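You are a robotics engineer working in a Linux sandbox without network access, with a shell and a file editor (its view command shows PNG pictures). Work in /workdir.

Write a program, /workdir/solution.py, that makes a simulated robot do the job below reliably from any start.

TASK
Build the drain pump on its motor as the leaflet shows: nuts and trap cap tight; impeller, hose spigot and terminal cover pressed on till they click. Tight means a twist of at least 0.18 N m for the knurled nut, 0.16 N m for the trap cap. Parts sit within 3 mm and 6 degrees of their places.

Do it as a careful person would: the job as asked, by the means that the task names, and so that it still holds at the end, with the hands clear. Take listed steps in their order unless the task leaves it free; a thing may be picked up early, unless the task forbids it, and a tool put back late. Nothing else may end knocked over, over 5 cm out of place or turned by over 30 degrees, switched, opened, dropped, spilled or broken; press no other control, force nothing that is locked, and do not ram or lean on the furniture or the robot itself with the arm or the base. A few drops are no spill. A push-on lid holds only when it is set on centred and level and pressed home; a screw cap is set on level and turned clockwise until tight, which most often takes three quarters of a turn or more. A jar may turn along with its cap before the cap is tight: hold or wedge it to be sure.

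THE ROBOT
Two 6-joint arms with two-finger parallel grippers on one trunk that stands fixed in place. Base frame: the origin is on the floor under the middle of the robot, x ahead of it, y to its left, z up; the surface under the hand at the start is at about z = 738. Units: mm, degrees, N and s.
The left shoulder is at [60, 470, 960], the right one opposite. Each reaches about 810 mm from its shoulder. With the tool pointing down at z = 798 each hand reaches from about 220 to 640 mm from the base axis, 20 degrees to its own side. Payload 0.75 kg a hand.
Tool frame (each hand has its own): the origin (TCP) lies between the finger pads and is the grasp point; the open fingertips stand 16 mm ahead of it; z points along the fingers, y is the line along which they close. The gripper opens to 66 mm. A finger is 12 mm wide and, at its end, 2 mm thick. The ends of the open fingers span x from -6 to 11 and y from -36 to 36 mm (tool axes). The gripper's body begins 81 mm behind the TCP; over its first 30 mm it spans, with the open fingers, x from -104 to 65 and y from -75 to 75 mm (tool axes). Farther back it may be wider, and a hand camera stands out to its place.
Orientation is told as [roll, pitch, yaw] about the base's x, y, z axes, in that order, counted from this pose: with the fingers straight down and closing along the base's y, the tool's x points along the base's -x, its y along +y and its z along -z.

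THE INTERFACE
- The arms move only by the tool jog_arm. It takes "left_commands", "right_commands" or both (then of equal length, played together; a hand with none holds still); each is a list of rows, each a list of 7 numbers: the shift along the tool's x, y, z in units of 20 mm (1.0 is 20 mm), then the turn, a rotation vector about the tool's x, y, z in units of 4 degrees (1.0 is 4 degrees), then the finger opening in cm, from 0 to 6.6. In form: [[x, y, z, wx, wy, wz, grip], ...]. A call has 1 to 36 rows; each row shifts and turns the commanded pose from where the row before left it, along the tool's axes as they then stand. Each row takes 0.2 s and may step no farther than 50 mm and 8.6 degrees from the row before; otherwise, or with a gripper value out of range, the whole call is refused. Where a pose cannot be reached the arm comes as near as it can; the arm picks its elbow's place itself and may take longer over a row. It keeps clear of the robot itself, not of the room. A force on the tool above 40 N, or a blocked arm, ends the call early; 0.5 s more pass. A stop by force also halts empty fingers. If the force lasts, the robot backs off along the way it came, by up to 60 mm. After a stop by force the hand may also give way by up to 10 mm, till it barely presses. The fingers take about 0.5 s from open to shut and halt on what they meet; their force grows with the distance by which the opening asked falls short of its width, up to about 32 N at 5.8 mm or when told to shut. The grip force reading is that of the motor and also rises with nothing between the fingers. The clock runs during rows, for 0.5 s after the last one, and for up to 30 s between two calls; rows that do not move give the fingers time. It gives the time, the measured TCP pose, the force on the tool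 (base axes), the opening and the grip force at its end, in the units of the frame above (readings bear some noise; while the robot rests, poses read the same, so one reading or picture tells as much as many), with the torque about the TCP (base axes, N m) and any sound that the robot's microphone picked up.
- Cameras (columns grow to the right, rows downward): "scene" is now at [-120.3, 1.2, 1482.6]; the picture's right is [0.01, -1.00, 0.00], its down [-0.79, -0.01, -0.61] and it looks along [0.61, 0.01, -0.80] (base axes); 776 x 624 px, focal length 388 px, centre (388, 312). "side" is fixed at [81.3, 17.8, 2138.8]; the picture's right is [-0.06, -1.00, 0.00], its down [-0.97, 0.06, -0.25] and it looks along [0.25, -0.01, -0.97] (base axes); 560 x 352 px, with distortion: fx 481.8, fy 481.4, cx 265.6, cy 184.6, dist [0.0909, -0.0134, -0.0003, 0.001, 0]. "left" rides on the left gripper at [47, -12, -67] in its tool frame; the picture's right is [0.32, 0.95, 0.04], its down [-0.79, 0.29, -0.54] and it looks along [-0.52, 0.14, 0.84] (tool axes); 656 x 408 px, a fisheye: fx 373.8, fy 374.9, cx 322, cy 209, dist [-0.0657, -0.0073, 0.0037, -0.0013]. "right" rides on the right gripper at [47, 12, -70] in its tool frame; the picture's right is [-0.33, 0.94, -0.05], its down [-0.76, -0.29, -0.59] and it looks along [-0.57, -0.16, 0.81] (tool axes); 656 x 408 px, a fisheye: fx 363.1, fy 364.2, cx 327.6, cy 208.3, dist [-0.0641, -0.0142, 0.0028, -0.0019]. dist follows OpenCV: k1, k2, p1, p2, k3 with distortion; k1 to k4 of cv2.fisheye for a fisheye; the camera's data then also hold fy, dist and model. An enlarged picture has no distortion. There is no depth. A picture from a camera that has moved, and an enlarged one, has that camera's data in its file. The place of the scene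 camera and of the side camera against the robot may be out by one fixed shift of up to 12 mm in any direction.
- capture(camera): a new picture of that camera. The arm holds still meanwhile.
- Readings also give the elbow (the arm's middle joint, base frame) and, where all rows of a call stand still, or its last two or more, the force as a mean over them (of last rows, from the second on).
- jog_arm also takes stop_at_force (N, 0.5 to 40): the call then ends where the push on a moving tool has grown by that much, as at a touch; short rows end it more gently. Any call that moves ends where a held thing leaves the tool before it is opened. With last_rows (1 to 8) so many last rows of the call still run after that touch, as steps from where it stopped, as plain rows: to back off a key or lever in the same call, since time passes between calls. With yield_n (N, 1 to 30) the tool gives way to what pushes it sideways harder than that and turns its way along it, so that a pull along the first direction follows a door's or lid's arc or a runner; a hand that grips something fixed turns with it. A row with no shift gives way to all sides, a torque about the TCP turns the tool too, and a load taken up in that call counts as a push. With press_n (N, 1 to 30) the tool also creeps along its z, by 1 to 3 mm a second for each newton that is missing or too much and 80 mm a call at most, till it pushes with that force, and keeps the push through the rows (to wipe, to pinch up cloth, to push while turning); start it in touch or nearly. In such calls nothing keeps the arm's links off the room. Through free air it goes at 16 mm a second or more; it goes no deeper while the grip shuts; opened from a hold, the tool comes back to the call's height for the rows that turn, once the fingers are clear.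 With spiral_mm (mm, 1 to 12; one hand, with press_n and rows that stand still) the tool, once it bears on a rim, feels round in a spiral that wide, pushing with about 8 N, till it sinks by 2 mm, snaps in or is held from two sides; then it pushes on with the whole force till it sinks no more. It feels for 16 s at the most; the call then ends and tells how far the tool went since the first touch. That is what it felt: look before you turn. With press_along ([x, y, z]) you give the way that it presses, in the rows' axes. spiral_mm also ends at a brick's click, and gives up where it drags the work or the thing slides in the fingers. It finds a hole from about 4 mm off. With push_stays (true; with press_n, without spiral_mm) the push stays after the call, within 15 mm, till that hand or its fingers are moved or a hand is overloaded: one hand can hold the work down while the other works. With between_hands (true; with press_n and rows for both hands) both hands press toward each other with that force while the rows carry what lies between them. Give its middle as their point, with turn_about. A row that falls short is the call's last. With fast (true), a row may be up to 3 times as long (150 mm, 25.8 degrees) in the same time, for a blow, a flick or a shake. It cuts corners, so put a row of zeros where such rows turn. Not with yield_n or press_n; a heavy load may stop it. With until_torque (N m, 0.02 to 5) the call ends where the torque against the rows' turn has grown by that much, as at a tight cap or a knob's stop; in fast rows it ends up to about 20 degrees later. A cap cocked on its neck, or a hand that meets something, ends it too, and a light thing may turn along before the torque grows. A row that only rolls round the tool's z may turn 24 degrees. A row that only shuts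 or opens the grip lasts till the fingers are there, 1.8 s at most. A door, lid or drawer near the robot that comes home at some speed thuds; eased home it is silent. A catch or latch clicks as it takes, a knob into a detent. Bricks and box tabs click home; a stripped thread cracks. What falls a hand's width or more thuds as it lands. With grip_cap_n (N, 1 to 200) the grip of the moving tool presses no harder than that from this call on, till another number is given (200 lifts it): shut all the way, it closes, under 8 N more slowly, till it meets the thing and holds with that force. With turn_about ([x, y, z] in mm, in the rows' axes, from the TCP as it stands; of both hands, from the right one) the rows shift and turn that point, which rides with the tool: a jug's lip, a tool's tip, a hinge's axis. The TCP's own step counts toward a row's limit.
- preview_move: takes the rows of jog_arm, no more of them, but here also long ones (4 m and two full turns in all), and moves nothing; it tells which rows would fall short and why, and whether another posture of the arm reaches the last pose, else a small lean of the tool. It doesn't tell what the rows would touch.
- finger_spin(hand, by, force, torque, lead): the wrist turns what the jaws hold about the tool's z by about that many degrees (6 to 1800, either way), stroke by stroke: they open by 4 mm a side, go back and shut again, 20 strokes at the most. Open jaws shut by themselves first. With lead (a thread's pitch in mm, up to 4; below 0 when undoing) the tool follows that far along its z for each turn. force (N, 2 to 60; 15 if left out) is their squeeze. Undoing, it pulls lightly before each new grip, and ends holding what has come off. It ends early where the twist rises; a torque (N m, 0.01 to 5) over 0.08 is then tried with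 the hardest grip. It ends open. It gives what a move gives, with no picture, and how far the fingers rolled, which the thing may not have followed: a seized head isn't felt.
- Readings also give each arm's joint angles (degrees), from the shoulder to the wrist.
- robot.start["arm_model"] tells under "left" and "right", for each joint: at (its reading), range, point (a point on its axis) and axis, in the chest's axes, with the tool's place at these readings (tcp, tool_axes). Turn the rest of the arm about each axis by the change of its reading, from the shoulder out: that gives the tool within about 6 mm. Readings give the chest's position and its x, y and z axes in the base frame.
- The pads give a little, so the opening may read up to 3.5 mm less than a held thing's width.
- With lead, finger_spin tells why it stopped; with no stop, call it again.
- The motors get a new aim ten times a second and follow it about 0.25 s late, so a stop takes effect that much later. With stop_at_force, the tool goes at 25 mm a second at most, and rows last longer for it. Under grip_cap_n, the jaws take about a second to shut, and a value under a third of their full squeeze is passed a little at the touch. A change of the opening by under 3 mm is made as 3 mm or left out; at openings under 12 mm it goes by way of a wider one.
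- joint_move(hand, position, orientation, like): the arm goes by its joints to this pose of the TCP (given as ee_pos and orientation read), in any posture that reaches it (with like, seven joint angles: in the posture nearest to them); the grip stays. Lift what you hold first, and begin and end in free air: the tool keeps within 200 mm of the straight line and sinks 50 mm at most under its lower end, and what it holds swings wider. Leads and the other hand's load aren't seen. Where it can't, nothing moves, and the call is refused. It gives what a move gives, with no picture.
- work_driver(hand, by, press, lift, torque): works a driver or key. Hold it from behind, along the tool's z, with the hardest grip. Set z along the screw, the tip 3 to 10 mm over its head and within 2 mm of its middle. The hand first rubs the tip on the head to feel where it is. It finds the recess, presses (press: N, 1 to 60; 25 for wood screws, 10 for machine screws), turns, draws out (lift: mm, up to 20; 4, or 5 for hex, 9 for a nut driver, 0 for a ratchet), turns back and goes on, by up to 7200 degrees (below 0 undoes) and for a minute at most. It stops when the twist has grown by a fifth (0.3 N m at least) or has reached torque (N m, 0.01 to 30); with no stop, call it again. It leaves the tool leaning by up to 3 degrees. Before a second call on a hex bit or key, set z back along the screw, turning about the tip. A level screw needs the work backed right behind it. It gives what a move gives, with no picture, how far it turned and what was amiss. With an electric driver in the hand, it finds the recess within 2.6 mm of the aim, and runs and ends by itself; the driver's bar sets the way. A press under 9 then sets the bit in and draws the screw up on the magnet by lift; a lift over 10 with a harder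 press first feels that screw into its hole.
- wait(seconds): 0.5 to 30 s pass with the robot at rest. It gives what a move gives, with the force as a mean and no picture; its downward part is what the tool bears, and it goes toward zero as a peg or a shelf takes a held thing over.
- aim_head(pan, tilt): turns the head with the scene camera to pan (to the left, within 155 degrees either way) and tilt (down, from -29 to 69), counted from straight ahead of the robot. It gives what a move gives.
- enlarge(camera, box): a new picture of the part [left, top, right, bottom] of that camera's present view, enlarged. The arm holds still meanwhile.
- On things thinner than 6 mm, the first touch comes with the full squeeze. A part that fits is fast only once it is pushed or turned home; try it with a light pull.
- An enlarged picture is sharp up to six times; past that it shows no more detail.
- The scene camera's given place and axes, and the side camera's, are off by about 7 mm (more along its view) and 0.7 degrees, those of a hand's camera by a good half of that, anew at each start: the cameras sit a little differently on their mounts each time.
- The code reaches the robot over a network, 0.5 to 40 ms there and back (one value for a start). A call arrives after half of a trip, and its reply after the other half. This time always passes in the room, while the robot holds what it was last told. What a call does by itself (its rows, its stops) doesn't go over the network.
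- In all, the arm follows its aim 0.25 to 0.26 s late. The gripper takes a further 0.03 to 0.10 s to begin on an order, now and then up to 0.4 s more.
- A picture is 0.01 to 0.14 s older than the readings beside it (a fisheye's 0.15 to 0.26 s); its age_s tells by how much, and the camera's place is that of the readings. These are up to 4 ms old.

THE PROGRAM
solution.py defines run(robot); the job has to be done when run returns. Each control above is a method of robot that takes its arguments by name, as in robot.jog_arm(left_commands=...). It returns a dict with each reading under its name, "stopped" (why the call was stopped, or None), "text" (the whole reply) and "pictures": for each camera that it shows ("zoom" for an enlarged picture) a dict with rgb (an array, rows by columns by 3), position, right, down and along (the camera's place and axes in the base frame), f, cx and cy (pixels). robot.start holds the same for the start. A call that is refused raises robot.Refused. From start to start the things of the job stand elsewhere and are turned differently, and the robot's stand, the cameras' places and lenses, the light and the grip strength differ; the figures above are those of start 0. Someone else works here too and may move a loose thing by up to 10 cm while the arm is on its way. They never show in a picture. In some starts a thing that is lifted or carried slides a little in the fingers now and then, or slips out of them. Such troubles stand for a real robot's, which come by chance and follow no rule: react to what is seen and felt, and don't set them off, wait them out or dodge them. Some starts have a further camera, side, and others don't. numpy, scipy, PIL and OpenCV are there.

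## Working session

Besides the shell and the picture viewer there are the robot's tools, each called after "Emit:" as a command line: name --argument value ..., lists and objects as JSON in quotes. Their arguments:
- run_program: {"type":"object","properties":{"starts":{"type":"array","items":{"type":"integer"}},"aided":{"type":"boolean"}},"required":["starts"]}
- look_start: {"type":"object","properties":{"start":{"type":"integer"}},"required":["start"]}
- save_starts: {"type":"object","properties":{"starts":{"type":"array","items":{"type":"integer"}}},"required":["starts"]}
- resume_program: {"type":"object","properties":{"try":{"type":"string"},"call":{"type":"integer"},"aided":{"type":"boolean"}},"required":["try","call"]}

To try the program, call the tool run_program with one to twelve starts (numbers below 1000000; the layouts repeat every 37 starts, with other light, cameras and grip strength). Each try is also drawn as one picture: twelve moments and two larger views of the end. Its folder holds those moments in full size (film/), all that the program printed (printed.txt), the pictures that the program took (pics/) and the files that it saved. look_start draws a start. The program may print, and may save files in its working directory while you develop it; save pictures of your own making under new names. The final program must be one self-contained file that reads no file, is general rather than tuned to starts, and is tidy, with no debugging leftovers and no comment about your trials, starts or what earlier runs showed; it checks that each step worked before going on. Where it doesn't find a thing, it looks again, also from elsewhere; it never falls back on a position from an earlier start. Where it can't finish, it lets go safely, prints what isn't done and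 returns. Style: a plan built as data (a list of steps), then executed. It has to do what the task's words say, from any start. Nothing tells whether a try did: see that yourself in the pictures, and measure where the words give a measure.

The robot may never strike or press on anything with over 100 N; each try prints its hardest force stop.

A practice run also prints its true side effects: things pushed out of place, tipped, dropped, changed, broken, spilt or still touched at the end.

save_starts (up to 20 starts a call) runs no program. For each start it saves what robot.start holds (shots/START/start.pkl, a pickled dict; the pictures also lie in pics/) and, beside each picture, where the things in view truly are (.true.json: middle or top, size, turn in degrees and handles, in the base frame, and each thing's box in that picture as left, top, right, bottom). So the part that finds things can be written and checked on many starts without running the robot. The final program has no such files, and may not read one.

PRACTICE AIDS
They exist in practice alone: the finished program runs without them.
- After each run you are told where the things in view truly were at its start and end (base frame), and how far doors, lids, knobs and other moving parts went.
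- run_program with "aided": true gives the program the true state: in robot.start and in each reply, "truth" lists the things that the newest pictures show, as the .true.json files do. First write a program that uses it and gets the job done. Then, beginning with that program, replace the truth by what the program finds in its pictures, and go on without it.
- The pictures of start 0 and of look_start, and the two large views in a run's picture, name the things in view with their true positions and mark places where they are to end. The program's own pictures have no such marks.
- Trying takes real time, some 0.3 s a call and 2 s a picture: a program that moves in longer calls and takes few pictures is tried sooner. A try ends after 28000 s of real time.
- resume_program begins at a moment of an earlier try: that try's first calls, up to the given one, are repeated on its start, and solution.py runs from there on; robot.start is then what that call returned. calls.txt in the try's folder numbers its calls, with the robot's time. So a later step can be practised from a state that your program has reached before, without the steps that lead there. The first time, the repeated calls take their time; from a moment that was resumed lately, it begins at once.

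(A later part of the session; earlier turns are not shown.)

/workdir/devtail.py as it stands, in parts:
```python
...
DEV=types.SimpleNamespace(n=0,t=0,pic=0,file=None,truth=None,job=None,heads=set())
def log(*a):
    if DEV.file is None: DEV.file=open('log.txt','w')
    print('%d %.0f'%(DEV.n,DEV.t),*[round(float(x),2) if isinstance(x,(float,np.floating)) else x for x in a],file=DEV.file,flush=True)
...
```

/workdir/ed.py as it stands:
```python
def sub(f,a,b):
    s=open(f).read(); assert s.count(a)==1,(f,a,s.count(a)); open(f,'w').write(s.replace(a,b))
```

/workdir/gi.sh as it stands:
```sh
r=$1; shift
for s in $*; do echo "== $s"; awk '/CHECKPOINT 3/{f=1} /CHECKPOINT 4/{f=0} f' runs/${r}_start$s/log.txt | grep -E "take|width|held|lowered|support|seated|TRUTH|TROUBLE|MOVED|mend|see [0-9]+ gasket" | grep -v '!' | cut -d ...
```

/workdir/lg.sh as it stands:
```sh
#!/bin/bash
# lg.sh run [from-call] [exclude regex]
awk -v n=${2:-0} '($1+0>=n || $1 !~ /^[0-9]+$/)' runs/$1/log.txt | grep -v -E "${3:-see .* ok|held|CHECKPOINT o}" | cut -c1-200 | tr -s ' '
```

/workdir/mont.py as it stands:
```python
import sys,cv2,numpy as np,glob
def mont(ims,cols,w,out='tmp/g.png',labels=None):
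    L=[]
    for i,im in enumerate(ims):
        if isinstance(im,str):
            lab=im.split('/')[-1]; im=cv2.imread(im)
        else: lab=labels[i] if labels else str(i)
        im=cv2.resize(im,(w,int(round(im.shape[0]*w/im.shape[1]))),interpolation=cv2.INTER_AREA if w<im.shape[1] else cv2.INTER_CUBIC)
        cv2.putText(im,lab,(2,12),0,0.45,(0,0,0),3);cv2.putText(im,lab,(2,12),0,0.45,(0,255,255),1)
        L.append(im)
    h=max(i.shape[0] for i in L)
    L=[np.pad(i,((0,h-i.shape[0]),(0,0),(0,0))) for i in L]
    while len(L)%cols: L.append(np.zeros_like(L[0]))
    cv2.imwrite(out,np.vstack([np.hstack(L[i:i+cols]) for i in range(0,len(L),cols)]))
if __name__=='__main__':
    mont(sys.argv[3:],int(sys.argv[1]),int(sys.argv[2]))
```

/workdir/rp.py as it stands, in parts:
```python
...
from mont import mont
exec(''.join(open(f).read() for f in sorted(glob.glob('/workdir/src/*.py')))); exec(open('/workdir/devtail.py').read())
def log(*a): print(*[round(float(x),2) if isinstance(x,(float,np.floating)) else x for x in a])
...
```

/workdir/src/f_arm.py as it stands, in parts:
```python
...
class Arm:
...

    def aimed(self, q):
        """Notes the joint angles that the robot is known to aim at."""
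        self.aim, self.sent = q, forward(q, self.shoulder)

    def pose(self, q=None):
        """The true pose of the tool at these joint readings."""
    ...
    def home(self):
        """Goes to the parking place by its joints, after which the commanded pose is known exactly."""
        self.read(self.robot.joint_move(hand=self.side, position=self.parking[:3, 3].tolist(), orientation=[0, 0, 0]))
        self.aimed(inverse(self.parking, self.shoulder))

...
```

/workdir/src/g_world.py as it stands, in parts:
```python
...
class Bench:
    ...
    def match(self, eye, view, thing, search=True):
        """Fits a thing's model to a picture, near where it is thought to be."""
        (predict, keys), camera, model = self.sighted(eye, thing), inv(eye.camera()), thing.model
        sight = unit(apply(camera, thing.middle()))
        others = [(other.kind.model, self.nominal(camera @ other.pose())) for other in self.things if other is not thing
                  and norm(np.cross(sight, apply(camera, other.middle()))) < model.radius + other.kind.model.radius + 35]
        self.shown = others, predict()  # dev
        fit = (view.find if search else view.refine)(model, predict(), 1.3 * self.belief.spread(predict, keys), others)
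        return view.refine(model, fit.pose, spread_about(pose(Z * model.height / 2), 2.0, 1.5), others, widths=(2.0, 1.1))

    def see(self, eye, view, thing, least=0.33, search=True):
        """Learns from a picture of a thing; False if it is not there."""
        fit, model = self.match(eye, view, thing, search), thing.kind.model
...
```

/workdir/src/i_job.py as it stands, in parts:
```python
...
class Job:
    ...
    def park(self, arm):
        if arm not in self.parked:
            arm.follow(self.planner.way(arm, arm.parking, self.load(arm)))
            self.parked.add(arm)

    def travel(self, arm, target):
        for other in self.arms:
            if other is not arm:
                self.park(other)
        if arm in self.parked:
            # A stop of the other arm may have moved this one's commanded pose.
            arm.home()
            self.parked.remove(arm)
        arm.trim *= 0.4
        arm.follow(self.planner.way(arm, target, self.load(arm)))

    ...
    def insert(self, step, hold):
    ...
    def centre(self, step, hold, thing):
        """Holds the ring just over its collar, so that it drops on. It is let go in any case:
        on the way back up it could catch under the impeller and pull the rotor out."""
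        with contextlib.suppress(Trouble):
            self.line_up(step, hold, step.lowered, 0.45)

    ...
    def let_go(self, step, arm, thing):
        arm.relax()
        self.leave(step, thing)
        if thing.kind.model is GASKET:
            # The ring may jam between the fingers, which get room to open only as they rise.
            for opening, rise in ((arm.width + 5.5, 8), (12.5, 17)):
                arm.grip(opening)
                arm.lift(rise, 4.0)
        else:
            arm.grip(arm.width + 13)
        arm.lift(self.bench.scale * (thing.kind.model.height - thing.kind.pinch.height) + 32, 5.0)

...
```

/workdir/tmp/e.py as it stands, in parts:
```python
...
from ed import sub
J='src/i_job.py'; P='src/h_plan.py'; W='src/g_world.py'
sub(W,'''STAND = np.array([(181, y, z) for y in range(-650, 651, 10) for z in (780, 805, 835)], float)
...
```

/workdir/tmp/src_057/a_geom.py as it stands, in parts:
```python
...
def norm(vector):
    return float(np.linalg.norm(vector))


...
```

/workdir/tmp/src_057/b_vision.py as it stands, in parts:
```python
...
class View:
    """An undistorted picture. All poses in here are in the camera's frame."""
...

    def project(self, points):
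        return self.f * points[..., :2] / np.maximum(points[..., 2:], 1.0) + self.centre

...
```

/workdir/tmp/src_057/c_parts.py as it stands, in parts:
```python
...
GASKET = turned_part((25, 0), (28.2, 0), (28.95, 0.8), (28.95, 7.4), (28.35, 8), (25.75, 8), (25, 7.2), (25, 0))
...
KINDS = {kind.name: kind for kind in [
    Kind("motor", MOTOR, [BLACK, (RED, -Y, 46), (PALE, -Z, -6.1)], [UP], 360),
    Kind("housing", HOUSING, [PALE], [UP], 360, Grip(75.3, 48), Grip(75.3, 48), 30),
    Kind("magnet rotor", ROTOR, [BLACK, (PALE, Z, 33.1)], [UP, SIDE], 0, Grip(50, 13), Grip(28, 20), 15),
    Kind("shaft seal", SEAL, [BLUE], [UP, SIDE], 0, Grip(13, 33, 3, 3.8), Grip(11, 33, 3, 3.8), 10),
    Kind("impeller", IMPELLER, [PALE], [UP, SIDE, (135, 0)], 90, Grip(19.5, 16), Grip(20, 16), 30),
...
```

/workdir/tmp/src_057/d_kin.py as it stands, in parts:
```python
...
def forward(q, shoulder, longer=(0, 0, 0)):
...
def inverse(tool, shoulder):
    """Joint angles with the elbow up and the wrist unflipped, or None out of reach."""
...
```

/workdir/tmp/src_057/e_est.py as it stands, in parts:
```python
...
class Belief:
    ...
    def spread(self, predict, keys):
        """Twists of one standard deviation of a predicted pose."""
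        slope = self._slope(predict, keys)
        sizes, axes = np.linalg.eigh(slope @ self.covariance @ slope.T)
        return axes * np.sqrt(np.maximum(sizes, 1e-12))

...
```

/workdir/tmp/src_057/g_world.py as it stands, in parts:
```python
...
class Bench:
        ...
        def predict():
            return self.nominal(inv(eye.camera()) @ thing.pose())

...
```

View /workdir/tmp/g.png

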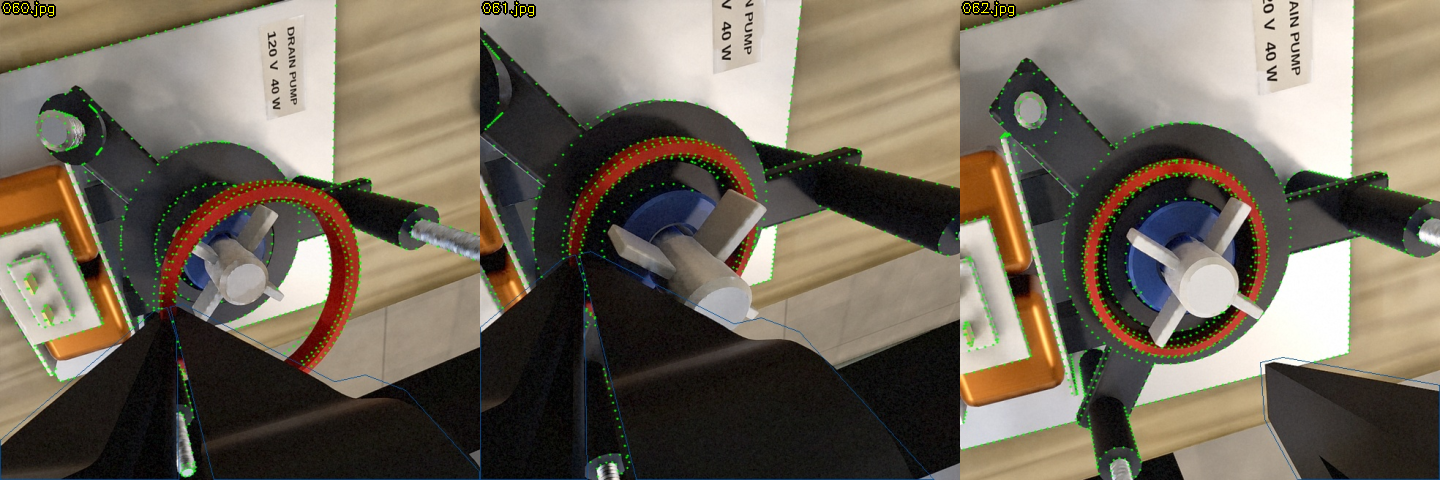

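```bash
cd /workdir && for r in runs/0{50,56,58,60,63}_start*; do echo "${r:5}: $(awk '/CHECKPOINT 3/{f=1} /CHECKPOINT 4/{f=0} f' $r/log.txt | grep -v 'see ' | grep -A3 lowered | grep -E 'lowered|settle|held' | cut -d' ' -f3- | sed 's/\(settle[^]]*\]\).*/\1/; s/\(held[^]]*\]\).*/\1/; s/\(\.[0-9]\)[0-9]\([] ]\)/\1\2/g' | tr -s ' ' | head -9| tr '\n' ';' | cut -c1-300)"; done
```

```text
050_start0:  lowered [-0.5 0.0 4.1] 0.06; held [ 3.8 0.0 16.5 ]; settle 3 [ 0.0 -0.0 0.0];
050_start1:  lowered [-0.1 1.0 3.2] -0.58; held [ 4.0 -0.1 17.1]; settle 8 [-0.3 1.1 0.6];
050_start2:  lowered [ 0.7 -0.0 4.9] 0.6; held [ 4. -0.0 17.2]; settle 7 [-0.2 -0.4 -1.0];
050_start3: 
050_start4: 
050_start5: 
050_start6:  lowered [ 0.2 -0.0 3.8] -0.11; held [ 2.7 -0.0 16.1]; settle 3 [-0.4 0.1 0.8];
056_start10:  lowered [-0.4 -0.3 2.2] -0.47; held [ 3.7 -25.9 22.9]; settle 3 [ 0.2 -0.3 -0.9];
056_start11:  lowered [1.1 0.2 7.3 ] 0.64; held [ 11.3 -27.9 18.2]; settle 2 [ 0.0 -0.0 0.1];
056_start13:  lowered [-0.8 -2.3 4.1] 0.91; held [ 1.9 24.6 24.9]; settle 4 [-0.3 0.1 0.0];
056_start4:  lowered [-0.8 -0.0 5.4] -0.5; held [ 3.4 25.4 21.2]; settle 0 [ 0.2 0.2 -0.7 ];
056_start7:  lowered [-0.0 0.7 5.3 ] -0.81; held [ 1. -24.5 20.9]; settle 2 [-0.1 0.2 -0.7];
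056_start8:  lowered [ 0.7 -1.2 -0.6] -0.3; held [ 6.8 22.1 24.1]; settle 3 [0.2 0.1 0.2 ];
056_start9:  lowered [ 0.5 -1.2 3.0] -1.09; held [ 3.1 23.1 22.7]; settle 8 [-1.7 -0.8 -2. ];
058_start11:  lowered [ 0.4 -0.3 2.9] 0.5; held [ 3.2 -27.3 22.6]; settle 3 [-0.4 -0.0 0.3];
060_start12:  lowered [-0.5 -0.2 7.1] 3.15; held [ 2.1 -23.2 21.2]; settle 6 [-0.0 -0.5 1. ];
060_start14:  lowered [-5.2 3.8 10.2] 0.94; held [-1.3 24.8 37.4]; settle 8 [-0.1 -0.3 -0.4]; lowered [-0.7 -0.2 5.1] 0.57; held [ 3.4 25.6 22.0]; settle 5 [-0.5 0.0 1.0];
060_start15:  lowered [-1.6 -0.1 11.7] 0.0; held [ 1.0 -29.7 9.8]; settle 1 [ 0.1 -0.1 0.2]; lowered [-0.5 0.1 5.7] 0.44; held [ 3.0 -25.3 19.8]; settle 8 [-0.6 0.1 0.4];
060_start16:  lowered [ 2.0 -1.3 -0.8] -0.74; held [-4.1 16.9 26.3]; ! jog_arm {'stopped': 'stopped in row 1 (right hand): the held thing left the tool; the commanded pose is now the measured one', 'stopped in row 1 (right hand)': 'the held thing left the tool; the commanded pose is now the measured one'};TROUBL
060_start17:  lowered [0.0 0.1 2.4] -0.03; held [ 3.8 -26.2 24.5 ]; settle 2 [ 0.1 0.2 -0.1];
060_start3:  lowered [-0.9 1.4 3.4 ] -0.37; held [ 0.9 26.1 25.0]; lowered [-0.5 0.0 3.5] 3.15; held [ 2.9 25.7 21.2 ];
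060_start5:  lowered [0.2 0.0 1.2 ] 1.23; held [ 2.7 25.1 22.2]; settle 5 [ 0.0 -0.5 1.2]; lowered [ 0.5 -0.8 -2.1] 1.69; lowered [ 0.4 -0.8 3.3] 1.67; lowered [ 0.5 -0.4 0.1] 0.77; held [ 0.8 25.3 20.7 ]; ! jog_arm {'stopped': 'stopped in row 3 (right hand): the held thing left the tool; the commanded pose is 
063_start5:  lowered [ 0.1 -0.5 2.7 ] 1.79; held [ 4.5 24.7 21.1]; ! jog_arm {'stopped': 'stopped in row 3 (right hand): the held thing left the tool; the commanded pose is now the measured one', 'stopped in row 3 (right hand)': 'the held thing left the tool; the commanded pose is now the measured one'};
```

```bash
cd /workdir && ls runs/063_start5/film | head -20; v=runs/063_start5/v; python mont.py 3 420 $v/064.jpg $v/065.jpg; ./lg.sh 063_start5 450 'zzz' | head -12 | tail -8
```

```text
00_0s.png
01_49s.png
02_98s.png
03_143s.png
04_204s.png
05_297s.png
06_419s.png
07_511s.png
08_606s.png
09_713s.png
10_784s.png
11_825s.png
450 678 TRUTH gasket ring [ 1.5 -2.5 1.1] tilt None yaw None motor [341.0, -88.0] 172.0
450 678 mend gasket ring [0.05 0.78 6.26] 330
450 678 take gasket ring right 0 330.0 (7.3, 58, 3.0, 0, 0, 0)
454 685 see 64 gasket ring ok 0.54 1103 [ 0.9 -4.1 -4.8 -0.7 -3.8 -2.5] range 4.46 Thing 133
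461 698 settle 7 [0.7 0.95 3.41] [ 0.04 0.7 0.47 -0.02 0.03 -0.11]
462 699 at [-0.32 -0.81 -2.93]
471 715 settle 8 [1.7 1.06 3.72] [ 0.05 0.7 0.43 -0.04 0. 0.07]
473 717 down [-1.38 1.05 -0.14]
```

View /workdir/tmp/g.png

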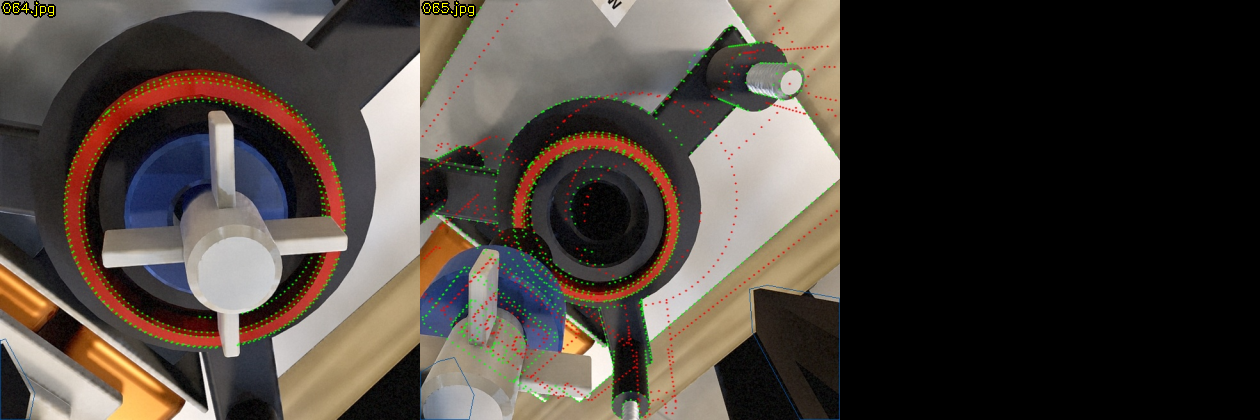

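```bash
cd /workdir && cat > /tmp/e1.py <<'EOF'
import sys; sys.path.insert(0,'/workdir')
from ed import sub
sub('src/i_job.py','''((arm.width + 5.5, 8), (12.5, 17))''','''((arm.width + 5.5, 8), (arm.width + 10.3, 17))''')
sub('src/i_job.py','''step.lowered, 0.45)''','''step.lowered, 0.85)''')
sub('src/i_job.py','''            if other is not arm:
                self.park(other)
        if arm in self.parked:
            # A stop of the other arm may have moved this one's commanded pose.
''','''            if other is not arm or arm.adrift:
                self.park(other)
        if arm in self.parked:
            # A stop of either arm leaves the commanded pose unknown.
''')
sub('src/f_arm.py','''    def aimed(self, q):
        """Notes the joint angles that the robot is known to aim at."""
        self.aim, self.sent = q, forward(q, self.shoulder)
''','''    def aimed(self, q, adrift=True):
        """Notes the joint angles that the robot aims at; while it is adrift they are a guess."""
        self.aim, self.sent, self.adrift = q, forward(q, self.shoulder), adrift
''')
sub('src/f_arm.py','''self.aimed(inverse(self.parking, self.shoulder))''','''self.aimed(inverse(self.parking, self.shoulder), adrift=False)''')
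sub('src/b_vision.py','''    def project(self, points):
''','''    def only_red(self, f):
        """A coarser copy with this focal length, in which all that is not red is plain."""
        size = np.round(self.size * f / self.f).astype(int)
        k, rgb = size[0] / self.size[0], cv2.resize(self.rgb, size, interpolation=cv2.INTER_AREA)
        red = np.clip((np.log(rgb + 8.0) @ (1, -1.3, 0.3) - 0.38) / 0.3, 0, 1)[..., None]
        (cx, cy), (right, down, along, position) = k * (self.centre + 0.5), self.told[:3].T
        copy = View(dict(rgb=red * rgb + (1 - red) * (20, 110, 110), f=k * self.f, cx=cx, cy=cy, right=right, down=down, along=along, position=position))
        copy.free = cv2.resize(self.free, size)
        return copy

    def project(self, points):
''')
sub('src/g_world.py','''        self.shown = others, predict()  # dev
''','''        self.shown = others, predict()  # dev
        if model is GASKET: dump(view, thing, predict(), 1.3 * self.belief.spread(predict, keys), others, search)  # dev
        if model is GASKET and view.f > 4 * norm(predict()[:3, 3]):
            # The ring is never quite round, so it is matched at a third of a millimetre to the pixel.
            view = view.only_red(3 * norm(predict()[:3, 3]))
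''')
open('devtail.py','a').write('''def dump(view,thing,where,spread,others,search):
    if getattr(view,'dumped',0) or view.size[0]>1500: return
    view.dumped=1; os.makedirs('gd',exist_ok=True)
    names={id(k.model):n for n,k in KINDS.items()}
    pickle.dump(dict(png=cv2.imencode('.png',view.rgb)[1],f=view.f,centre=view.centre,told=view.told,free=cv2.imencode('.png',view.free)[1],where=where,spread=spread,others=[(names[id(m)],t) for m,t in others],parent=type(thing.parent).__name__),open('gd/%04d.pkl'%DEV.n,'wb'))
''')
EOF
python /tmp/e1.py && cat exp9.py && python build.py all devtail.py exp9.py "run=guarded(spied(experiment))"; df -h /workdir | tail -1; du -sh runs
```

```text
def experiment(robot):
    job=Job(robot); job.work(PLAN[:5])
import ok 2067 lines
/dev/vda        252G  8.4G   73G  11% /
6.9G	runs
```

Emit:
run_program --starts '[5,15,16,18,19,48,51]' --aided true

```text
start 5: the program ran to its end; ended at 1407 s after 1036 calls; force stops 0; side effects: none; picture: runs/064_start5/film.png
truly, at the start (base frame, mm): pump motor middle [405.0, 19.0, 799.0], turned -175.0 degrees; magnet rotor middle [410.0, 352.0, 772.0], turned -111.0 degrees; shaft seal middle [464.0, 457.0, 747.0]; gasket ring middle [580.0, 373.0, 743.0]; pump housing middle [527.0, 228.0, 778.0], turned 99.0 degrees; check valve middle [353.0, -153.0, 753.0], turned -19.0 degrees; coin strainer middle [583.0, 60.0, 760.0], turned 76.0 degrees; impeller middle [400.0, 264.0, 751.0], turned -174.0 degrees; knurled nut middle [409.0, -311.0, 747.0], turned -40.0 degrees; knurled nut middle [332.0, -286.0, 747.0], turned -165.0 degrees; knurled nut middle [555.0, -202.0, 747.0], turned -127.0 degrees; hose spigot middle [485.0, -200.0, 756.0], turned -147.0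 degrees; trap cap middle [275.0, -384.0, 754.0], turned -155.0 degrees; terminal cover middle [539.0, -74.0, 750.0], turned -31.0 degrees; rotor block middle [347.0, 204.0, 750.0], turned -94.0 degrees
truly, at the end (base frame, mm): pump motor middle [340.0, -89.0, 799.0], turned 173.0 degrees; magnet rotor middle [338.0, -101.0, 789.0], turned 150.0 degrees; shaft seal middle [338.0, -100.0, 799.0]; gasket ring middle [338.0, -90.0, 801.0]; pump housing middle [527.0, 228.0, 778.0], turned 99.0 degrees; check valve middle [515.0, -332.0, 753.0], turned -34.0 degrees; coin strainer middle [583.0, 60.0, 760.0], turned 76.0 degrees; impeller middle [338.0, -101.0, 823.0], turned -142.0 degrees; knurled nut middle [409.0, -311.0, 747.0], turned -40.0 degrees; knurled nut middle [332.0, -286.0, 747.0], turned -165.0 degrees; knurled nut middle [555.0, -202.0, 747.0], turned -127.0 degrees; hose spigot middle [485.0, -200.0, 756.0], turned -147.0 degrees; trap cap middle [275.0, -384.0, 754.0], turned -155.0 degrees; terminal cover middle [539.0, -74.0, 750.0], turned -31.0 degrees; rotor block middle [347.0, 204.0, 750.0], turned -94.0 degrees
Trouble: the impeller is not where it was.
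Trouble: the gasket ring is not on its seat.
Trouble: the gasket ring is not on its seat.
Trouble: the gasket ring is not on its seat.
Trouble: the gasket ring is not on its seat.
Trouble: the gasket ring is not on its seat.
Trouble: the gasket ring is not on its seat.
Trouble: min() iterable argument is empty.
Giving up: too many attempts have failed.

start 15: the program ran to its end; ended at 583 s after 381 calls; force stops 0; side effects: none; picture: runs/064_start15/film.png
truly, at the start (base frame, mm): pump motor middle [496.0, 18.0, 796.0], turned -102.0 degrees; magnet rotor middle [545.0, 297.0, 771.0], turned -55.0 degrees; shaft seal middle [597.0, 310.0, 746.0]; gasket ring middle [406.0, 414.0, 743.0]; pump housing middle [537.0, 180.0, 777.0], turned -3.0 degrees; check valve middle [633.0, 455.0, 752.0], turned -113.0 degrees; coin strainer middle [559.0, -337.0, 759.0], turned 8.0 degrees; impeller middle [352.0, -271.0, 750.0], turned -163.0 degrees; knurled nut middle [562.0, -203.0, 747.0], turned -135.0 degrees; knurled nut middle [338.0, 33.0, 747.0], turned -20.0 degrees; knurled nut middle [630.0, -135.0, 747.0], turned 47.0 degrees; hose spigot middle [352.0, -141.0, 755.0], turned 160.0 degrees; trap cap middle [701.0, -347.0, 753.0], turned 165.0 degrees; terminal cover middle [447.0, -318.0, 749.0], turned 66.0 degrees; rotor block middle [420.0, 239.0, 769.0], turned 37.0 degrees
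truly, at the end (base frame, mm): pump motor middle [402.0, 141.0, 796.0], turned -75.0 degrees; magnet rotor middle [413.0, 144.0, 787.0], turned -149.0 degrees; shaft seal middle [414.0, 142.0, 796.0]; gasket ring middle [414.0, 144.0, 797.0]; pump housing middle [427.0, 141.0, 831.0], turned -75.0 degrees; check valve middle [633.0, 455.0, 752.0], turned -113.0 degrees; coin strainer middle [559.0, -337.0, 759.0], turned 8.0 degrees; impeller middle [413.0, 144.0, 820.0], turned -33.0 degrees; knurled nut middle [562.0, -203.0, 747.0], turned -135.0 degrees; knurled nut middle [520.0, 395.0, 747.0], turned 28.0 degrees; knurled nut middle [630.0, -135.0, 747.0], turned 47.0 degrees; hose spigot middle [352.0, -141.0, 755.0], turned 160.0 degrees; trap cap middle [701.0, -347.0, 753.0], turned 165.0 degrees; terminal cover middle [447.0, -318.0, 749.0], turned 66.0 degrees; rotor block middle [416.0, 255.0, 769.0], turned -151.0 degrees
Trouble: the left arm was stopped in row 7 (left hand): the held thing left the tool; the commanded pose is now the measured one.

start 16: the program ran to its end; ended at 814 s after 545 calls; force stops 0; side effects: none; picture: runs/064_start16/film.png
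truly, at the start (base frame, mm): pump motor middle [550.0, 45.0, 794.0], turned 129.0 degrees; magnet rotor middle [362.0, 377.0, 770.0], turned 168.0 degrees; shaft seal middle [639.0, -260.0, 748.0]; gasket ring middle [519.0, 178.0, 744.0]; pump housing middle [678.0, 262.0, 776.0], turned 143.0 degrees; check valve middle [418.0, -292.0, 753.0], turned 126.0 degrees; coin strainer middle [369.0, -146.0, 759.0], turned -68.0 degrees; impeller middle [445.0, 373.0, 751.0], turned 52.0 degrees; knurled nut middle [376.0, -40.0, 748.0], turned 163.0 degrees; knurled nut middle [345.0, 278.0, 748.0], turned 140.0 degrees; knurled nut middle [562.0, -224.0, 748.0], turned -55.0 degrees; hose spigot middle [670.0, -121.0, 756.0], turned 156.0 degrees; trap cap middle [482.0, -187.0, 754.0], turned -116.0 degrees; terminal cover middle [576.0, -140.0, 750.0], turned 177.0 degrees; rotor block middle [433.0, 235.0, 750.0], turned -68.0 degrees
truly, at the end (base frame, mm): pump motor middle [410.0, -134.0, 794.0], turned 171.0 degrees; magnet rotor middle [409.0, -146.0, 785.0], turned 87.0 degrees; shaft seal middle [407.0, -145.0, 794.0]; gasket ring middle [409.0, -145.0, 794.0]; pump housing middle [402.0, -156.0, 826.0], turned 171.0 degrees; check valve middle [418.0, -292.0, 753.0], turned 126.0 degrees; coin strainer middle [498.0, -334.0, 759.0], turned -113.0 degrees; impeller middle [409.0, -146.0, 816.0], turned -51.0 degrees; knurled nut middle [522.0, -430.0, 748.0], turned 73.0 degrees; knurled nut middle [345.0, 278.0, 748.0], turned 140.0 degrees; knurled nut middle [562.0, -224.0, 748.0], turned -55.0 degrees; hose spigot middle [670.0, -121.0, 756.0], turned 156.0 degrees; trap cap middle [390.0, -383.0, 754.0], turned -71.0 degrees; terminal cover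 middle [576.0, -140.0, 750.0], turned 177.0 degrees; rotor block middle [433.0, 235.0, 750.0], turned -68.0 degrees
Trouble: the gasket ring is not in the hand as it was.

start 18: the program ran to its end; ended at 668 s after 438 calls; force stops 0; side effects: none; picture: runs/064_start18/film.png
truly, at the start (base frame, mm): pump motor middle [431.0, -33.0, 793.0], turned -89.0 degrees; magnet rotor middle [380.0, 342.0, 769.0], turned 158.0 degrees; shaft seal middle [612.0, -37.0, 746.0]; gasket ring middle [593.0, 290.0, 742.0]; pump housing middle [494.0, 205.0, 774.0], turned 90.0 degrees; check valve middle [439.0, -216.0, 751.0], turned 169.0 degrees; coin strainer middle [289.0, -86.0, 758.0], turned 88.0 degrees; impeller middle [359.0, 273.0, 749.0], turned -64.0 degrees; knurled nut middle [368.0, -164.0, 746.0], turned -23.0 degrees; knurled nut middle [524.0, 82.0, 746.0], turned 16.0 degrees; knurled nut middle [475.0, -197.0, 746.0], turned -35.0 degrees; hose spigot middle [298.0, 357.0, 754.0], turned 151.0 degrees; trap cap middle [486.0, -326.0, 752.0], turned 78.0 degrees; terminal cover middle [391.0, -256.0, 748.0], turned -116.0 degrees; rotor block middle [386.0, 164.0, 767.0], turned -141.0 degrees
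truly, at the end (base frame, mm): pump motor middle [376.0, -109.0, 793.0], turned -103.0 degrees; magnet rotor middle [388.0, -112.0, 784.0], turned 46.0 degrees; shaft seal middle [386.0, -111.0, 793.0]; gasket ring middle [387.0, -111.0, 793.0]; pump housing middle [398.0, -120.0, 825.0], turned -103.0 degrees; check valve middle [439.0, -216.0, 751.0], turned 169.0 degrees; coin strainer middle [439.0, -428.0, 758.0], turned 44.0 degrees; impeller middle [388.0, -112.0, 815.0], turned 26.0 degrees; knurled nut middle [380.0, -356.0, 746.0], turned -84.0 degrees; knurled nut middle [524.0, 82.0, 746.0], turned 16.0 degrees; knurled nut middle [524.0, -489.0, 746.0], turned -65.0 degrees; hose spigot middle [298.0, 357.0, 754.0], turned 151.0 degrees; trap cap middle [486.0, -326.0, 752.0], turned 78.0 degrees; terminal cover middle [391.0, -256.0, 748.0], turned -116.0 degrees
Trouble: something lies where the housing was to go.

start 19: the program ran to its end; ended at 783 s after 514 calls; force stops 0; side effects: none; picture: runs/064_start19/film.png
truly, at the start (base frame, mm): pump motor middle [560.0, 68.0, 784.0], turned 44.0 degrees; magnet rotor middle [351.0, -122.0, 761.0], turned 150.0 degrees; shaft seal middle [416.0, -233.0, 738.0]; gasket ring middle [400.0, 375.0, 734.0]; pump housing middle [652.0, 287.0, 766.0], turned 53.0 degrees; check valve middle [321.0, -388.0, 743.0], turned -172.0 degrees; coin strainer middle [633.0, -419.0, 749.0], turned -57.0 degrees; impeller middle [449.0, 498.0, 741.0], turned 126.0 degrees; knurled nut middle [412.0, -22.0, 738.0], turned -128.0 degrees; knurled nut middle [356.0, -290.0, 738.0], turned -99.0 degrees; knurled nut middle [513.0, -211.0, 738.0], turned -50.0 degrees; hose spigot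 middle [535.0, -148.0, 746.0], turned 67.0 degrees; trap cap middle [511.0, 443.0, 744.0], turned -89.0 degrees; terminal cover middle [460.0, -203.0, 740.0], turned 161.0 degrees; rotor block middle [428.0, 196.0, 759.0], turned -120.0 degrees
truly, at the end (base frame, mm): pump motor middle [379.0, -117.0, 784.0], turned 42.0 degrees; magnet rotor middle [372.0, -109.0, 775.0], turned 175.0 degrees; shaft seal middle [372.0, -107.0, 784.0]; gasket ring middle [371.0, -109.0, 785.0]; pump housing middle [368.0, -97.0, 817.0], turned 42.0 degrees; check valve middle [321.0, -388.0, 743.0], turned -172.0 degrees; coin strainer middle [633.0, -419.0, 749.0], turned -57.0 degrees; impeller middle [372.0, -109.0, 806.0], turned 176.0 degrees; knurled nut middle [384.0, -469.0, 738.0], turned 172.0 degrees; knurled nut middle [356.0, -290.0, 738.0], turned -99.0 degrees; knurled nut middle [513.0, -211.0, 738.0], turned -50.0 degrees; hose spigot middle [478.0, -494.0, 746.0], turned 134.0 degrees; trap cap middle [511.0, 443.0, 744.0], turned -89.0 degrees; terminal cover middle [515.0, -399.0, 740.0], turned -151.0 degrees

start 48: the program ran to its end; ended at 627 s after 422 calls; force stops 0; side effects: none; picture: runs/064_start48/film.png
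truly, at the start (base frame, mm): pump motor middle [497.0, 7.0, 792.0], turned -14.0 degrees; magnet rotor middle [269.0, 163.0, 765.0], turned -166.0 degrees; shaft seal middle [333.0, 72.0, 739.0]; gasket ring middle [510.0, 428.0, 735.0]; pump housing middle [492.0, 241.0, 771.0], turned 178.0 degrees; check valve middle [324.0, -220.0, 745.0], turned -144.0 degrees; coin strainer middle [347.0, -88.0, 752.0], turned 25.0 degrees; impeller middle [571.0, -220.0, 743.0], turned -168.0 degrees; knurled nut middle [306.0, 150.0, 739.0], turned -115.0 degrees; knurled nut middle [319.0, -138.0, 739.0], turned -96.0 degrees; knurled nut middle [418.0, 466.0, 739.0], turned -78.0 degrees; hose spigot middle [457.0, -321.0, 748.0], turned -89.0 degrees; trap cap middle [415.0, -176.0, 746.0], turned 113.0 degrees; terminal cover middle [498.0, -190.0, 741.0], turned 144.0 degrees; rotor block middle [356.0, 269.0, 741.0], turned -114.0 degrees
truly, at the end (base frame, mm): pump motor middle [394.0, 119.0, 792.0], turned -22.0 degrees; magnet rotor middle [399.0, 131.0, 782.0], turned 165.0 degrees; shaft seal middle [397.0, 130.0, 792.0]; gasket ring middle [399.0, 131.0, 792.0]; pump housing middle [410.0, 142.0, 829.0], turned -22.0 degrees; check valve middle [324.0, -220.0, 745.0], turned -144.0 degrees; coin strainer middle [412.0, -118.0, 752.0], turned 27.0 degrees; impeller middle [399.0, 131.0, 817.0], turned -153.0 degrees; knurled nut middle [396.0, 381.0, 739.0], turned -70.0 degrees; knurled nut middle [319.0, -138.0, 739.0], turned -96.0 degrees; knurled nut middle [418.0, 466.0, 739.0], turned -78.0 degrees; hose spigot middle [457.0, -321.0, 748.0], turned -89.0 degrees; trap cap middle [415.0, -176.0, 746.0], turned 113.0 degrees; terminal cover middle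 [498.0, -190.0, 741.0], turned 144.0 degrees; rotor block middle [356.0, 275.0, 741.0], turned -111.0 degrees
Trouble: the gasket ring is not on its seat.

start 51: the program ran to its end; ended at 647 s after 418 calls; force stops 0; side effects: none; picture: runs/064_start51/film.png
truly, at the start (base frame, mm): pump motor middle [420.0, -35.0, 800.0], turned -88.0 degrees; magnet rotor middle [278.0, -124.0, 774.0], turned -99.0 degrees; shaft seal middle [218.0, -337.0, 750.0]; gasket ring middle [526.0, 90.0, 746.0]; pump housing middle [553.0, 269.0, 780.0], turned 105.0 degrees; check valve middle [432.0, -241.0, 755.0], turned -170.0 degrees; coin strainer middle [383.0, -216.0, 762.0], turned -147.0 degrees; impeller middle [424.0, 239.0, 753.0], turned -172.0 degrees; knurled nut middle [255.0, -223.0, 750.0], turned -44.0 degrees; knurled nut middle [320.0, -206.0, 750.0], turned -143.0 degrees; knurled nut middle [402.0, 128.0, 750.0], turned 140.0 degrees; hose spigot middle [562.0, -36.0, 759.0], turned 114.0 degrees; trap cap middle [431.0, -332.0, 757.0], turned 174.0 degrees; terminal cover middle [393.0, -268.0, 752.0], turned -137.0 degrees; rotor block middle [350.0, 194.0, 752.0], turned -85.0 degrees; leaflet middle [693.0, -119.0, 866.0], turned -96.0 degrees
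truly, at the end (base frame, mm): pump motor middle [375.0, -105.0, 800.0], turned -101.0 degrees; magnet rotor middle [387.0, -107.0, 790.0], turned -68.0 degrees; shaft seal middle [387.0, -106.0, 800.0]; gasket ring middle [387.0, -107.0, 800.0]; pump housing middle [398.0, -116.0, 834.0], turned -101.0 degrees; check valve middle [432.0, -241.0, 755.0], turned -170.0 degrees; coin strainer middle [383.0, -216.0, 762.0], turned -147.0 degrees; impeller middle [387.0, -107.0, 823.0], turned 121.0 degrees; knurled nut middle [255.0, -223.0, 750.0], turned -44.0 degrees; knurled nut middle [320.0, -206.0, 750.0], turned -143.0 degrees; knurled nut middle [402.0, 128.0, 750.0], turned 140.0 degrees; hose spigot middle [562.0, -36.0, 759.0], turned 114.0 degrees; trap cap middle [431.0, -332.0, 757.0], turned 174.0 degrees; terminal cover middle [393.0, -268.0, 752.0], turned -137.0 degrees; rotor block middle [350.0, 194.0, 752.0], turned -85.0 degrees
Trouble: something lies where the gasket ring was to go.
```

```bash
cd /workdir; for s in 5 15 16 18 19 48 51; do r=runs/064_start$s; echo "== $s: $(awk '/CHECKPOINT 3/{f=1} /CHECKPOINT 4/{f=0} f' $r/log.txt | grep -E 'TRUTH gasket|mend|left the tool.*}|seated|hangs|lowered|TROUBLE|take gasket' | cut -d' ' -f3- | sed 's/tilt None.*//; s/gasket ring//; s/.*left the tool.*/DROP/; s/seated True/s/; s/ ([0-9].*//; s/\(\.[0-9]\)[0-9]\([] ]\)/\1\2/g' | tr -s ' ' | head -48| tr '\n' ';' | cut -c1-1300)"; done; grep -h taken runs/064_start*/log.txt | awk '{printf "%s/%s ", $4,$5}'
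```

```text
== 5: take left 0 345; hangs [-0.5 0.9 3.4];take right 15 75; hangs [ 0.2 -0.4 3.6];take right 15 105; hangs [ 0.2 -0.5 4.3];take right 0 315;take right 0 0; hangs [ 0.0 -1.7 5.0]; hangs [-0.0 -1.8 6.3]; lowered [-0.1 -1.3 -0.4] -0.05; s [ 3.6 -6. 0.7] 2.41; s [ 3.2 -5.9 1.0] 2.43; TRUTH [ 3.1 -6.3 2.1] ;mend [ 3.2 -5.9 1.0] 270;take right 0 276.0; s [ 2.9 -6.3 3.7] 0.71; s [ 2.7 -6.3 4.3] 3.08; TRUTH [ 3.4 -8.2 2.1] ;mend [ 2.7 -6.3 4.3] 270;take right 0 276.0; s [ 2.1 -7.3 3.4] 1.7; s [ 2.1 -7.5 3.1] 2.81; TRUTH [ 2.4 -8.3 2.1] ;TROUBLE the is not on its seat; s [ 2.1 -7.8 2.8] 2.46; s [ 2.1 -7.8 2.9] 2.64;mend [ 2.1 -7.8 2.9] 90;take right 0 96.0; s [ 2.2 -7.1 0.0] 7.63; s [ 2.0 -7.7 2.4 ] 5.8; TRUTH [ 2.4 -8.3 2.1] ;mend [ 2.0 -7.7 2.4 ] 90;take right 0 96.0; s [ 2.2 -7.3 -0.3] 4.73; s [ 1.9 -7.9 2.1] 4.39; TRUTH [ 2.4 -8.3 2.1] ;mend [ 1.9 -7.9 2.1] 90;take right 0 96.0; s [ 2.0 -7.6 -0.9] 3.78; s [ 1.7 -8.0 1.8] 3.77; TRUTH [ 2.4 -8.3 2.1] ;TROUBLE the is not on its seat; s [ 1.7 -8.0 1.8] 3.59; s [ 1.7 -8.0 2.0] 3.96;mend [ 1.7 -8.0 2.0] 90;take right 0 96.0; s [ 2.1 -7.2 -0.4] 7.42;
== 15: take left 0 345; hangs [-0.8 1.8 3.3]; hangs [-0.8 1.9 3.8]; lowered [1.0 1.4 3.5] -0.37; s [ 0.4 -0.9 0.2] 0.81; s [ 0.3 -1.1 0.5] 0.74; TRUTH [-0.1 -1.1 0. ] ;
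== 16: take left 0 315; hangs [-6.0 5.0 15.2];take left 0 255; hangs [-1.1 3.3 1.5];take right 15 90; hangs [-1.2 -1.9 5.0];TROUBLE the is not in the hand as it was;take right 0 45; hangs [-3.1 -3.2 3.8];take right 0 285; hangs [ 0.8 -0.7 4.3]; hangs [ 1.7 -1.0 5.3]; lowered [ 1.1 -0.7 3.5] 0.81; s [ 2.0 -1.4 1.3] 1.59; s [ 1.8 -1.6 2.1] 2.94; TRUTH [ 1.7 -2.4 1.5] ;mend [ 1.8 -1.6 2.1] 90;take right 0 94.0; s [-0.0 -0.9 -0.2] 3.2; s [-0.1 -1.1 0.3] 1.71; TRUTH [-0.6 -1.6 -0.7] ;
== 18: take left 0 0; hangs [-0.5 2.3 5.1];take right 0 105; hangs [-1.0 -2.2 2.0]; hangs [-3.1 -3. 2.1]; lowered [-0.4 0.5 6.9] 1.2; s [-0.8 -0.4 0.3] 0.18; s [-0.8 -0.4 0.3] 0.21; TRUTH [-0.6 -0.6 -0.6] ;
== 19: take left 0 15; hangs [0.7 1.4 4.1 ];take right 28 135; hangs [-1.1 -0.8 2.3];take right 0 0; hangs [-0.1 -1.2 2.7]; hangs [-0.4 -1.5 2.4]; lowered [-0.4 0.5 4.4] -0.11; s [-1.0 0.1 -0.0] 0.46; s [-1.2 0.0 0.2] 0.44; TRUTH [-1.4 0.3 -0.3] ;
== 48: take left 0 315; hangs [ 5.9 7.1 13.5];take left 0 0; hangs [-0.5 2.1 4.9]; hangs [-1.1 2.4 5.6]; lowered [0.2 0.3 1.6] 0.51; s [-0.1 -1.4 -0.0] 1.39; s [-0.2 -1.5 0.2] 1.91; TRUTH [ 0.5 -1.2 -0.7] ;mend [-0.2 -1.5 0.2] 90;take left 0 -2.0; s [-0.1 -1.4 -0.1] 1.94; s [-0.1 -1.5 0.2] 1.12; TRUTH [-0.4 -1.5 -0.7] ;mend [-0.1 -1.5 0.2] 90;take left 0 -2.0; s [-0.0 -1.4 -0.2] 2.13; s [-0.0 -1.5 0.1] 1.47; TRUTH [-0.4 -1.5 -0.7] ;TROUBLE the is not on its seat; s [-0.0 -1.4 0.2] 1.73; s [-0.1 -1.5 0.2] 2.01;mend [-0.1 -1.5 0.2] 90;take left 0 -2.0; s [-0.0 -1.3 -0.2] 2.29; s [-0.0 -1.4 0.2] 1.6; TRUTH [-0.4 -1.5 -0.7] ;
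== 51: take left 15 30; hangs [-0.6 3.8 2.5];TROUBLE something lies where the was to go;take left 28 285; hangs [-0.6 1.7 3.7];take right 0 180; hangs [-0.5 -2. 3.1]; hangs [-2.5 -2.1 3.6]; lowered [-0.2 -1.4 4.4 ] -0.47; s [ 0.3 -0.4 0.3] 0.7; s [ 0.3 -0.6 0.8] 0.56; TRUTH [-0.1 -1.4 -0.3] ;
0/1.0 0/0.34 0/0.75 0/0.58 0/0.38 0/0.96 0/0.72 0/0.98 0/0.88 0/1.0 0/1.0 0/0.58 0/1.0 0/0.26 0/0.83 0/0.86 209/0.21 0/0.22 0/0.85 0/0.79 0/0.61 0/1.0 0/0.36 0/0.92 0/1.0 0/0.81 85/1.0 0/1.0 0/0.23 0/0.85 0/0.88 0/1.0 0/1.0 0/0.99 0/0.86 0/0.83 0/0.75 0/0.92 198/0.89 0/0.97 0/0.24 
```

```bash
cd /workdir && awk '/CHECKPOINT 3/{f=1} f' runs/064_start5/log.txt | grep -B9 -A9 -m1 lowered | grep -v "motor ok" | cut -c1-130 | tr -s ' '; for s in 18 51; do grep -B1 "TROUBLE something" runs/064_start$s/log.txt | cut -c1-80; done; grep -l "taken 85" runs/064*/log.txt; grep "taken 85" runs/064*/log.txt; grep -B4 "not in the hand" runs/064_start16/log.txt | cut -c1-120
```

```text
409 620 see 54 gasket ring ok 0.59 345 [ 0.5 0.7 -2.8 -5.2 -6.5 -0.4] range 2.91 Arm 97
409 620 held [ 2.74 26.02 22.38] [ 7.7 14.01 -55.02]
409 620 hangs [-0.05 -1.81 6.39]
410 622 settle 1 [ 0.37 0.34 -0.6 ] [ 0.01 -0.01 -0.05 -0.01 0.11 0.08]
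412 623 see 55 gasket ring ok 0.61 347 [ 0.2 0.6 -1.6 -2.2 -1.4 -4.7] range 1.8 Arm 98
412 623 held [ 2.73 26.06 23.03] [ 8.7 14.96 -54.62]
413 626 settle 0 [ 0.11 0.09 -0.12] [ 0.01 -0.01 -0.05 -0.01 0.11 0.08]
414 628 lowered [-0.18 -1.31 -0.48] -0.05
416 629 see 56 gasket ring NO 0.32 205 [ 2.1 1.8 -1.1 7.9 -4. 8.6] range 2.24 Arm 99
416 629 see 56 gasket ring ok 0.5 215 [ 1.4 2.4 -2.1 15.7 8.2 7.7] range 3.33 Arm 99
416 629 held [ 1.55 27.28 23.71] [ 1.09 3.93 -57.15]
417 631 settle 1 [-0.29 0.89 -0.09] [-0. -0.19 0.26 -0.03 -0.02 -0.01]
426 641 see 57 gasket ring ok 0.6 474 [ 4. -5.7 1.5 -0.9 -3.2 0. ] range -0.9 Thing 161
426 641 seated True [ 3.6 -6. 0.75] 2.41
360 549   taken 209 0.21
360 549 TROUBLE something lies where the housing was to go
264 409   taken 198 0.89
264 409 TROUBLE something lies where the gasket ring was to go
runs/064_start19/log.txt
runs/064_start19/log.txt:429 659   taken 85 1.0
390 579   hangs [-1.23 -1.96  5.08]
394 587   taken 0 1.0
397 589   see 52 gasket ring NO 0.0 339 [0. 0. 0. 0. 0. 0.] range 0.0 Arm 104
397 589   see 52 gasket ring NO 0.0 339 [0. 0. 0. 0. 0. 0.] range 0.0 Arm 104
397 589 TROUBLE the gasket ring is not in the hand as it was
```

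```bash
cd /workdir && v=runs/064_start5/v; python mont.py 4 390 $v/055.jpg $v/056.jpg $v/057.jpg $v/058.jpg runs/064_start18/pics/360_zoom.png runs/064_start51/pics/264_zoom.png runs/064_start16/pics/394_zoom.png runs/064_start19/pics/429_zoom.png
```

```text
[ WARN:0@0.035] global loadsave.cpp:275 findDecoder imread_('runs/064_start51/pics/264_zoom.png'): can't open/read file: check file path/integrity
Traceback (most recent call last):
  File "/workdir/mont.py", line 16, in <module>
    mont(sys.argv[3:],int(sys.argv[1]),int(sys.argv[2]))
    ~~~~^^^^^^^^^^^^^^^^^^^^^^^^^^^^^^^^^^^^^^^^^^^^^^^^
  File "/workdir/mont.py", line 8, in mont
    im=cv2.resize(im,(w,int(round(im.shape[0]*w/im.shape[1]))),interpolation=cv2.INTER_AREA if w<im.shape[1] else cv2.INTER_CUBIC)
                                  ^^^^^^^^
AttributeError: 'NoneType' object has no attribute 'shape'
```

View /workdir/tmp/g.png

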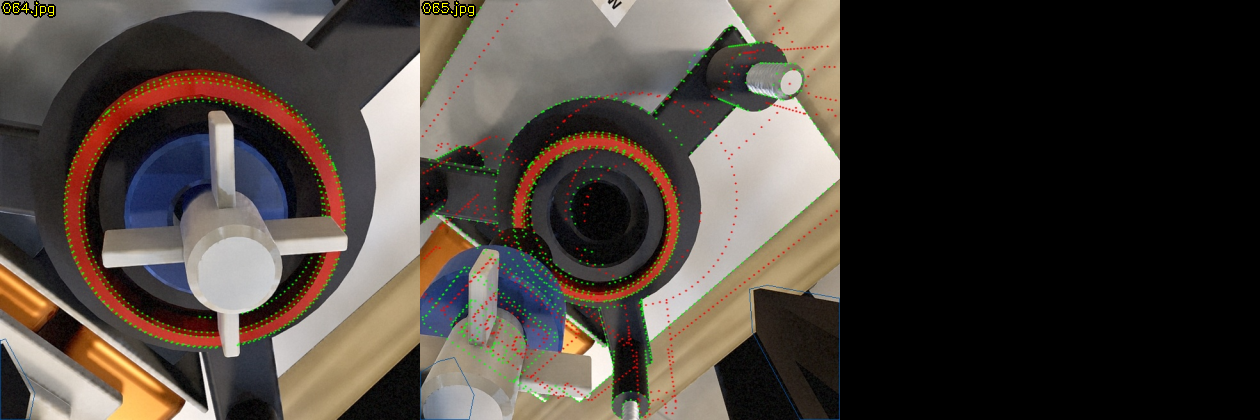

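```bash
cd /workdir && ls runs/064_start51/pics/*.png | wc -l; ls runs/064_start51/pics | grep png | tr '\n' ' ' | cut -c1-400; v=runs/064_start5/v; python mont.py 4 390 $v/055.jpg $v/056.jpg $v/057.jpg $v/058.jpg $(ls runs/064_start18/pics/360_zoom.png runs/064_start51/pics/26[2-6]_zoom.png runs/064_start16/pics/394_zoom.png runs/064_start19/pics/429_zoom.png 2>/dev/null)
```

```text
93
000_left.png 000_right.png 000_scene.png 000_side.png 006_scene.png 007_zoom.png 008_zoom.png 009_zoom.png 010_zoom.png 011_zoom.png 012_zoom.png 017_zoom.png 020_zoom.png 023_zoom.png 027_zoom.png 031_zoom.png 035_zoom.png 038_zoom.png 045_zoom.png 047_zoom.png 051_zoom.png 054_zoom.png 058_zoom.png 062_zoom.png 065_zoom.png 074_zoom.png 082_zoom.png 087_zoom.png 094_zoom.png 099_zoom.png 104_zoo
```

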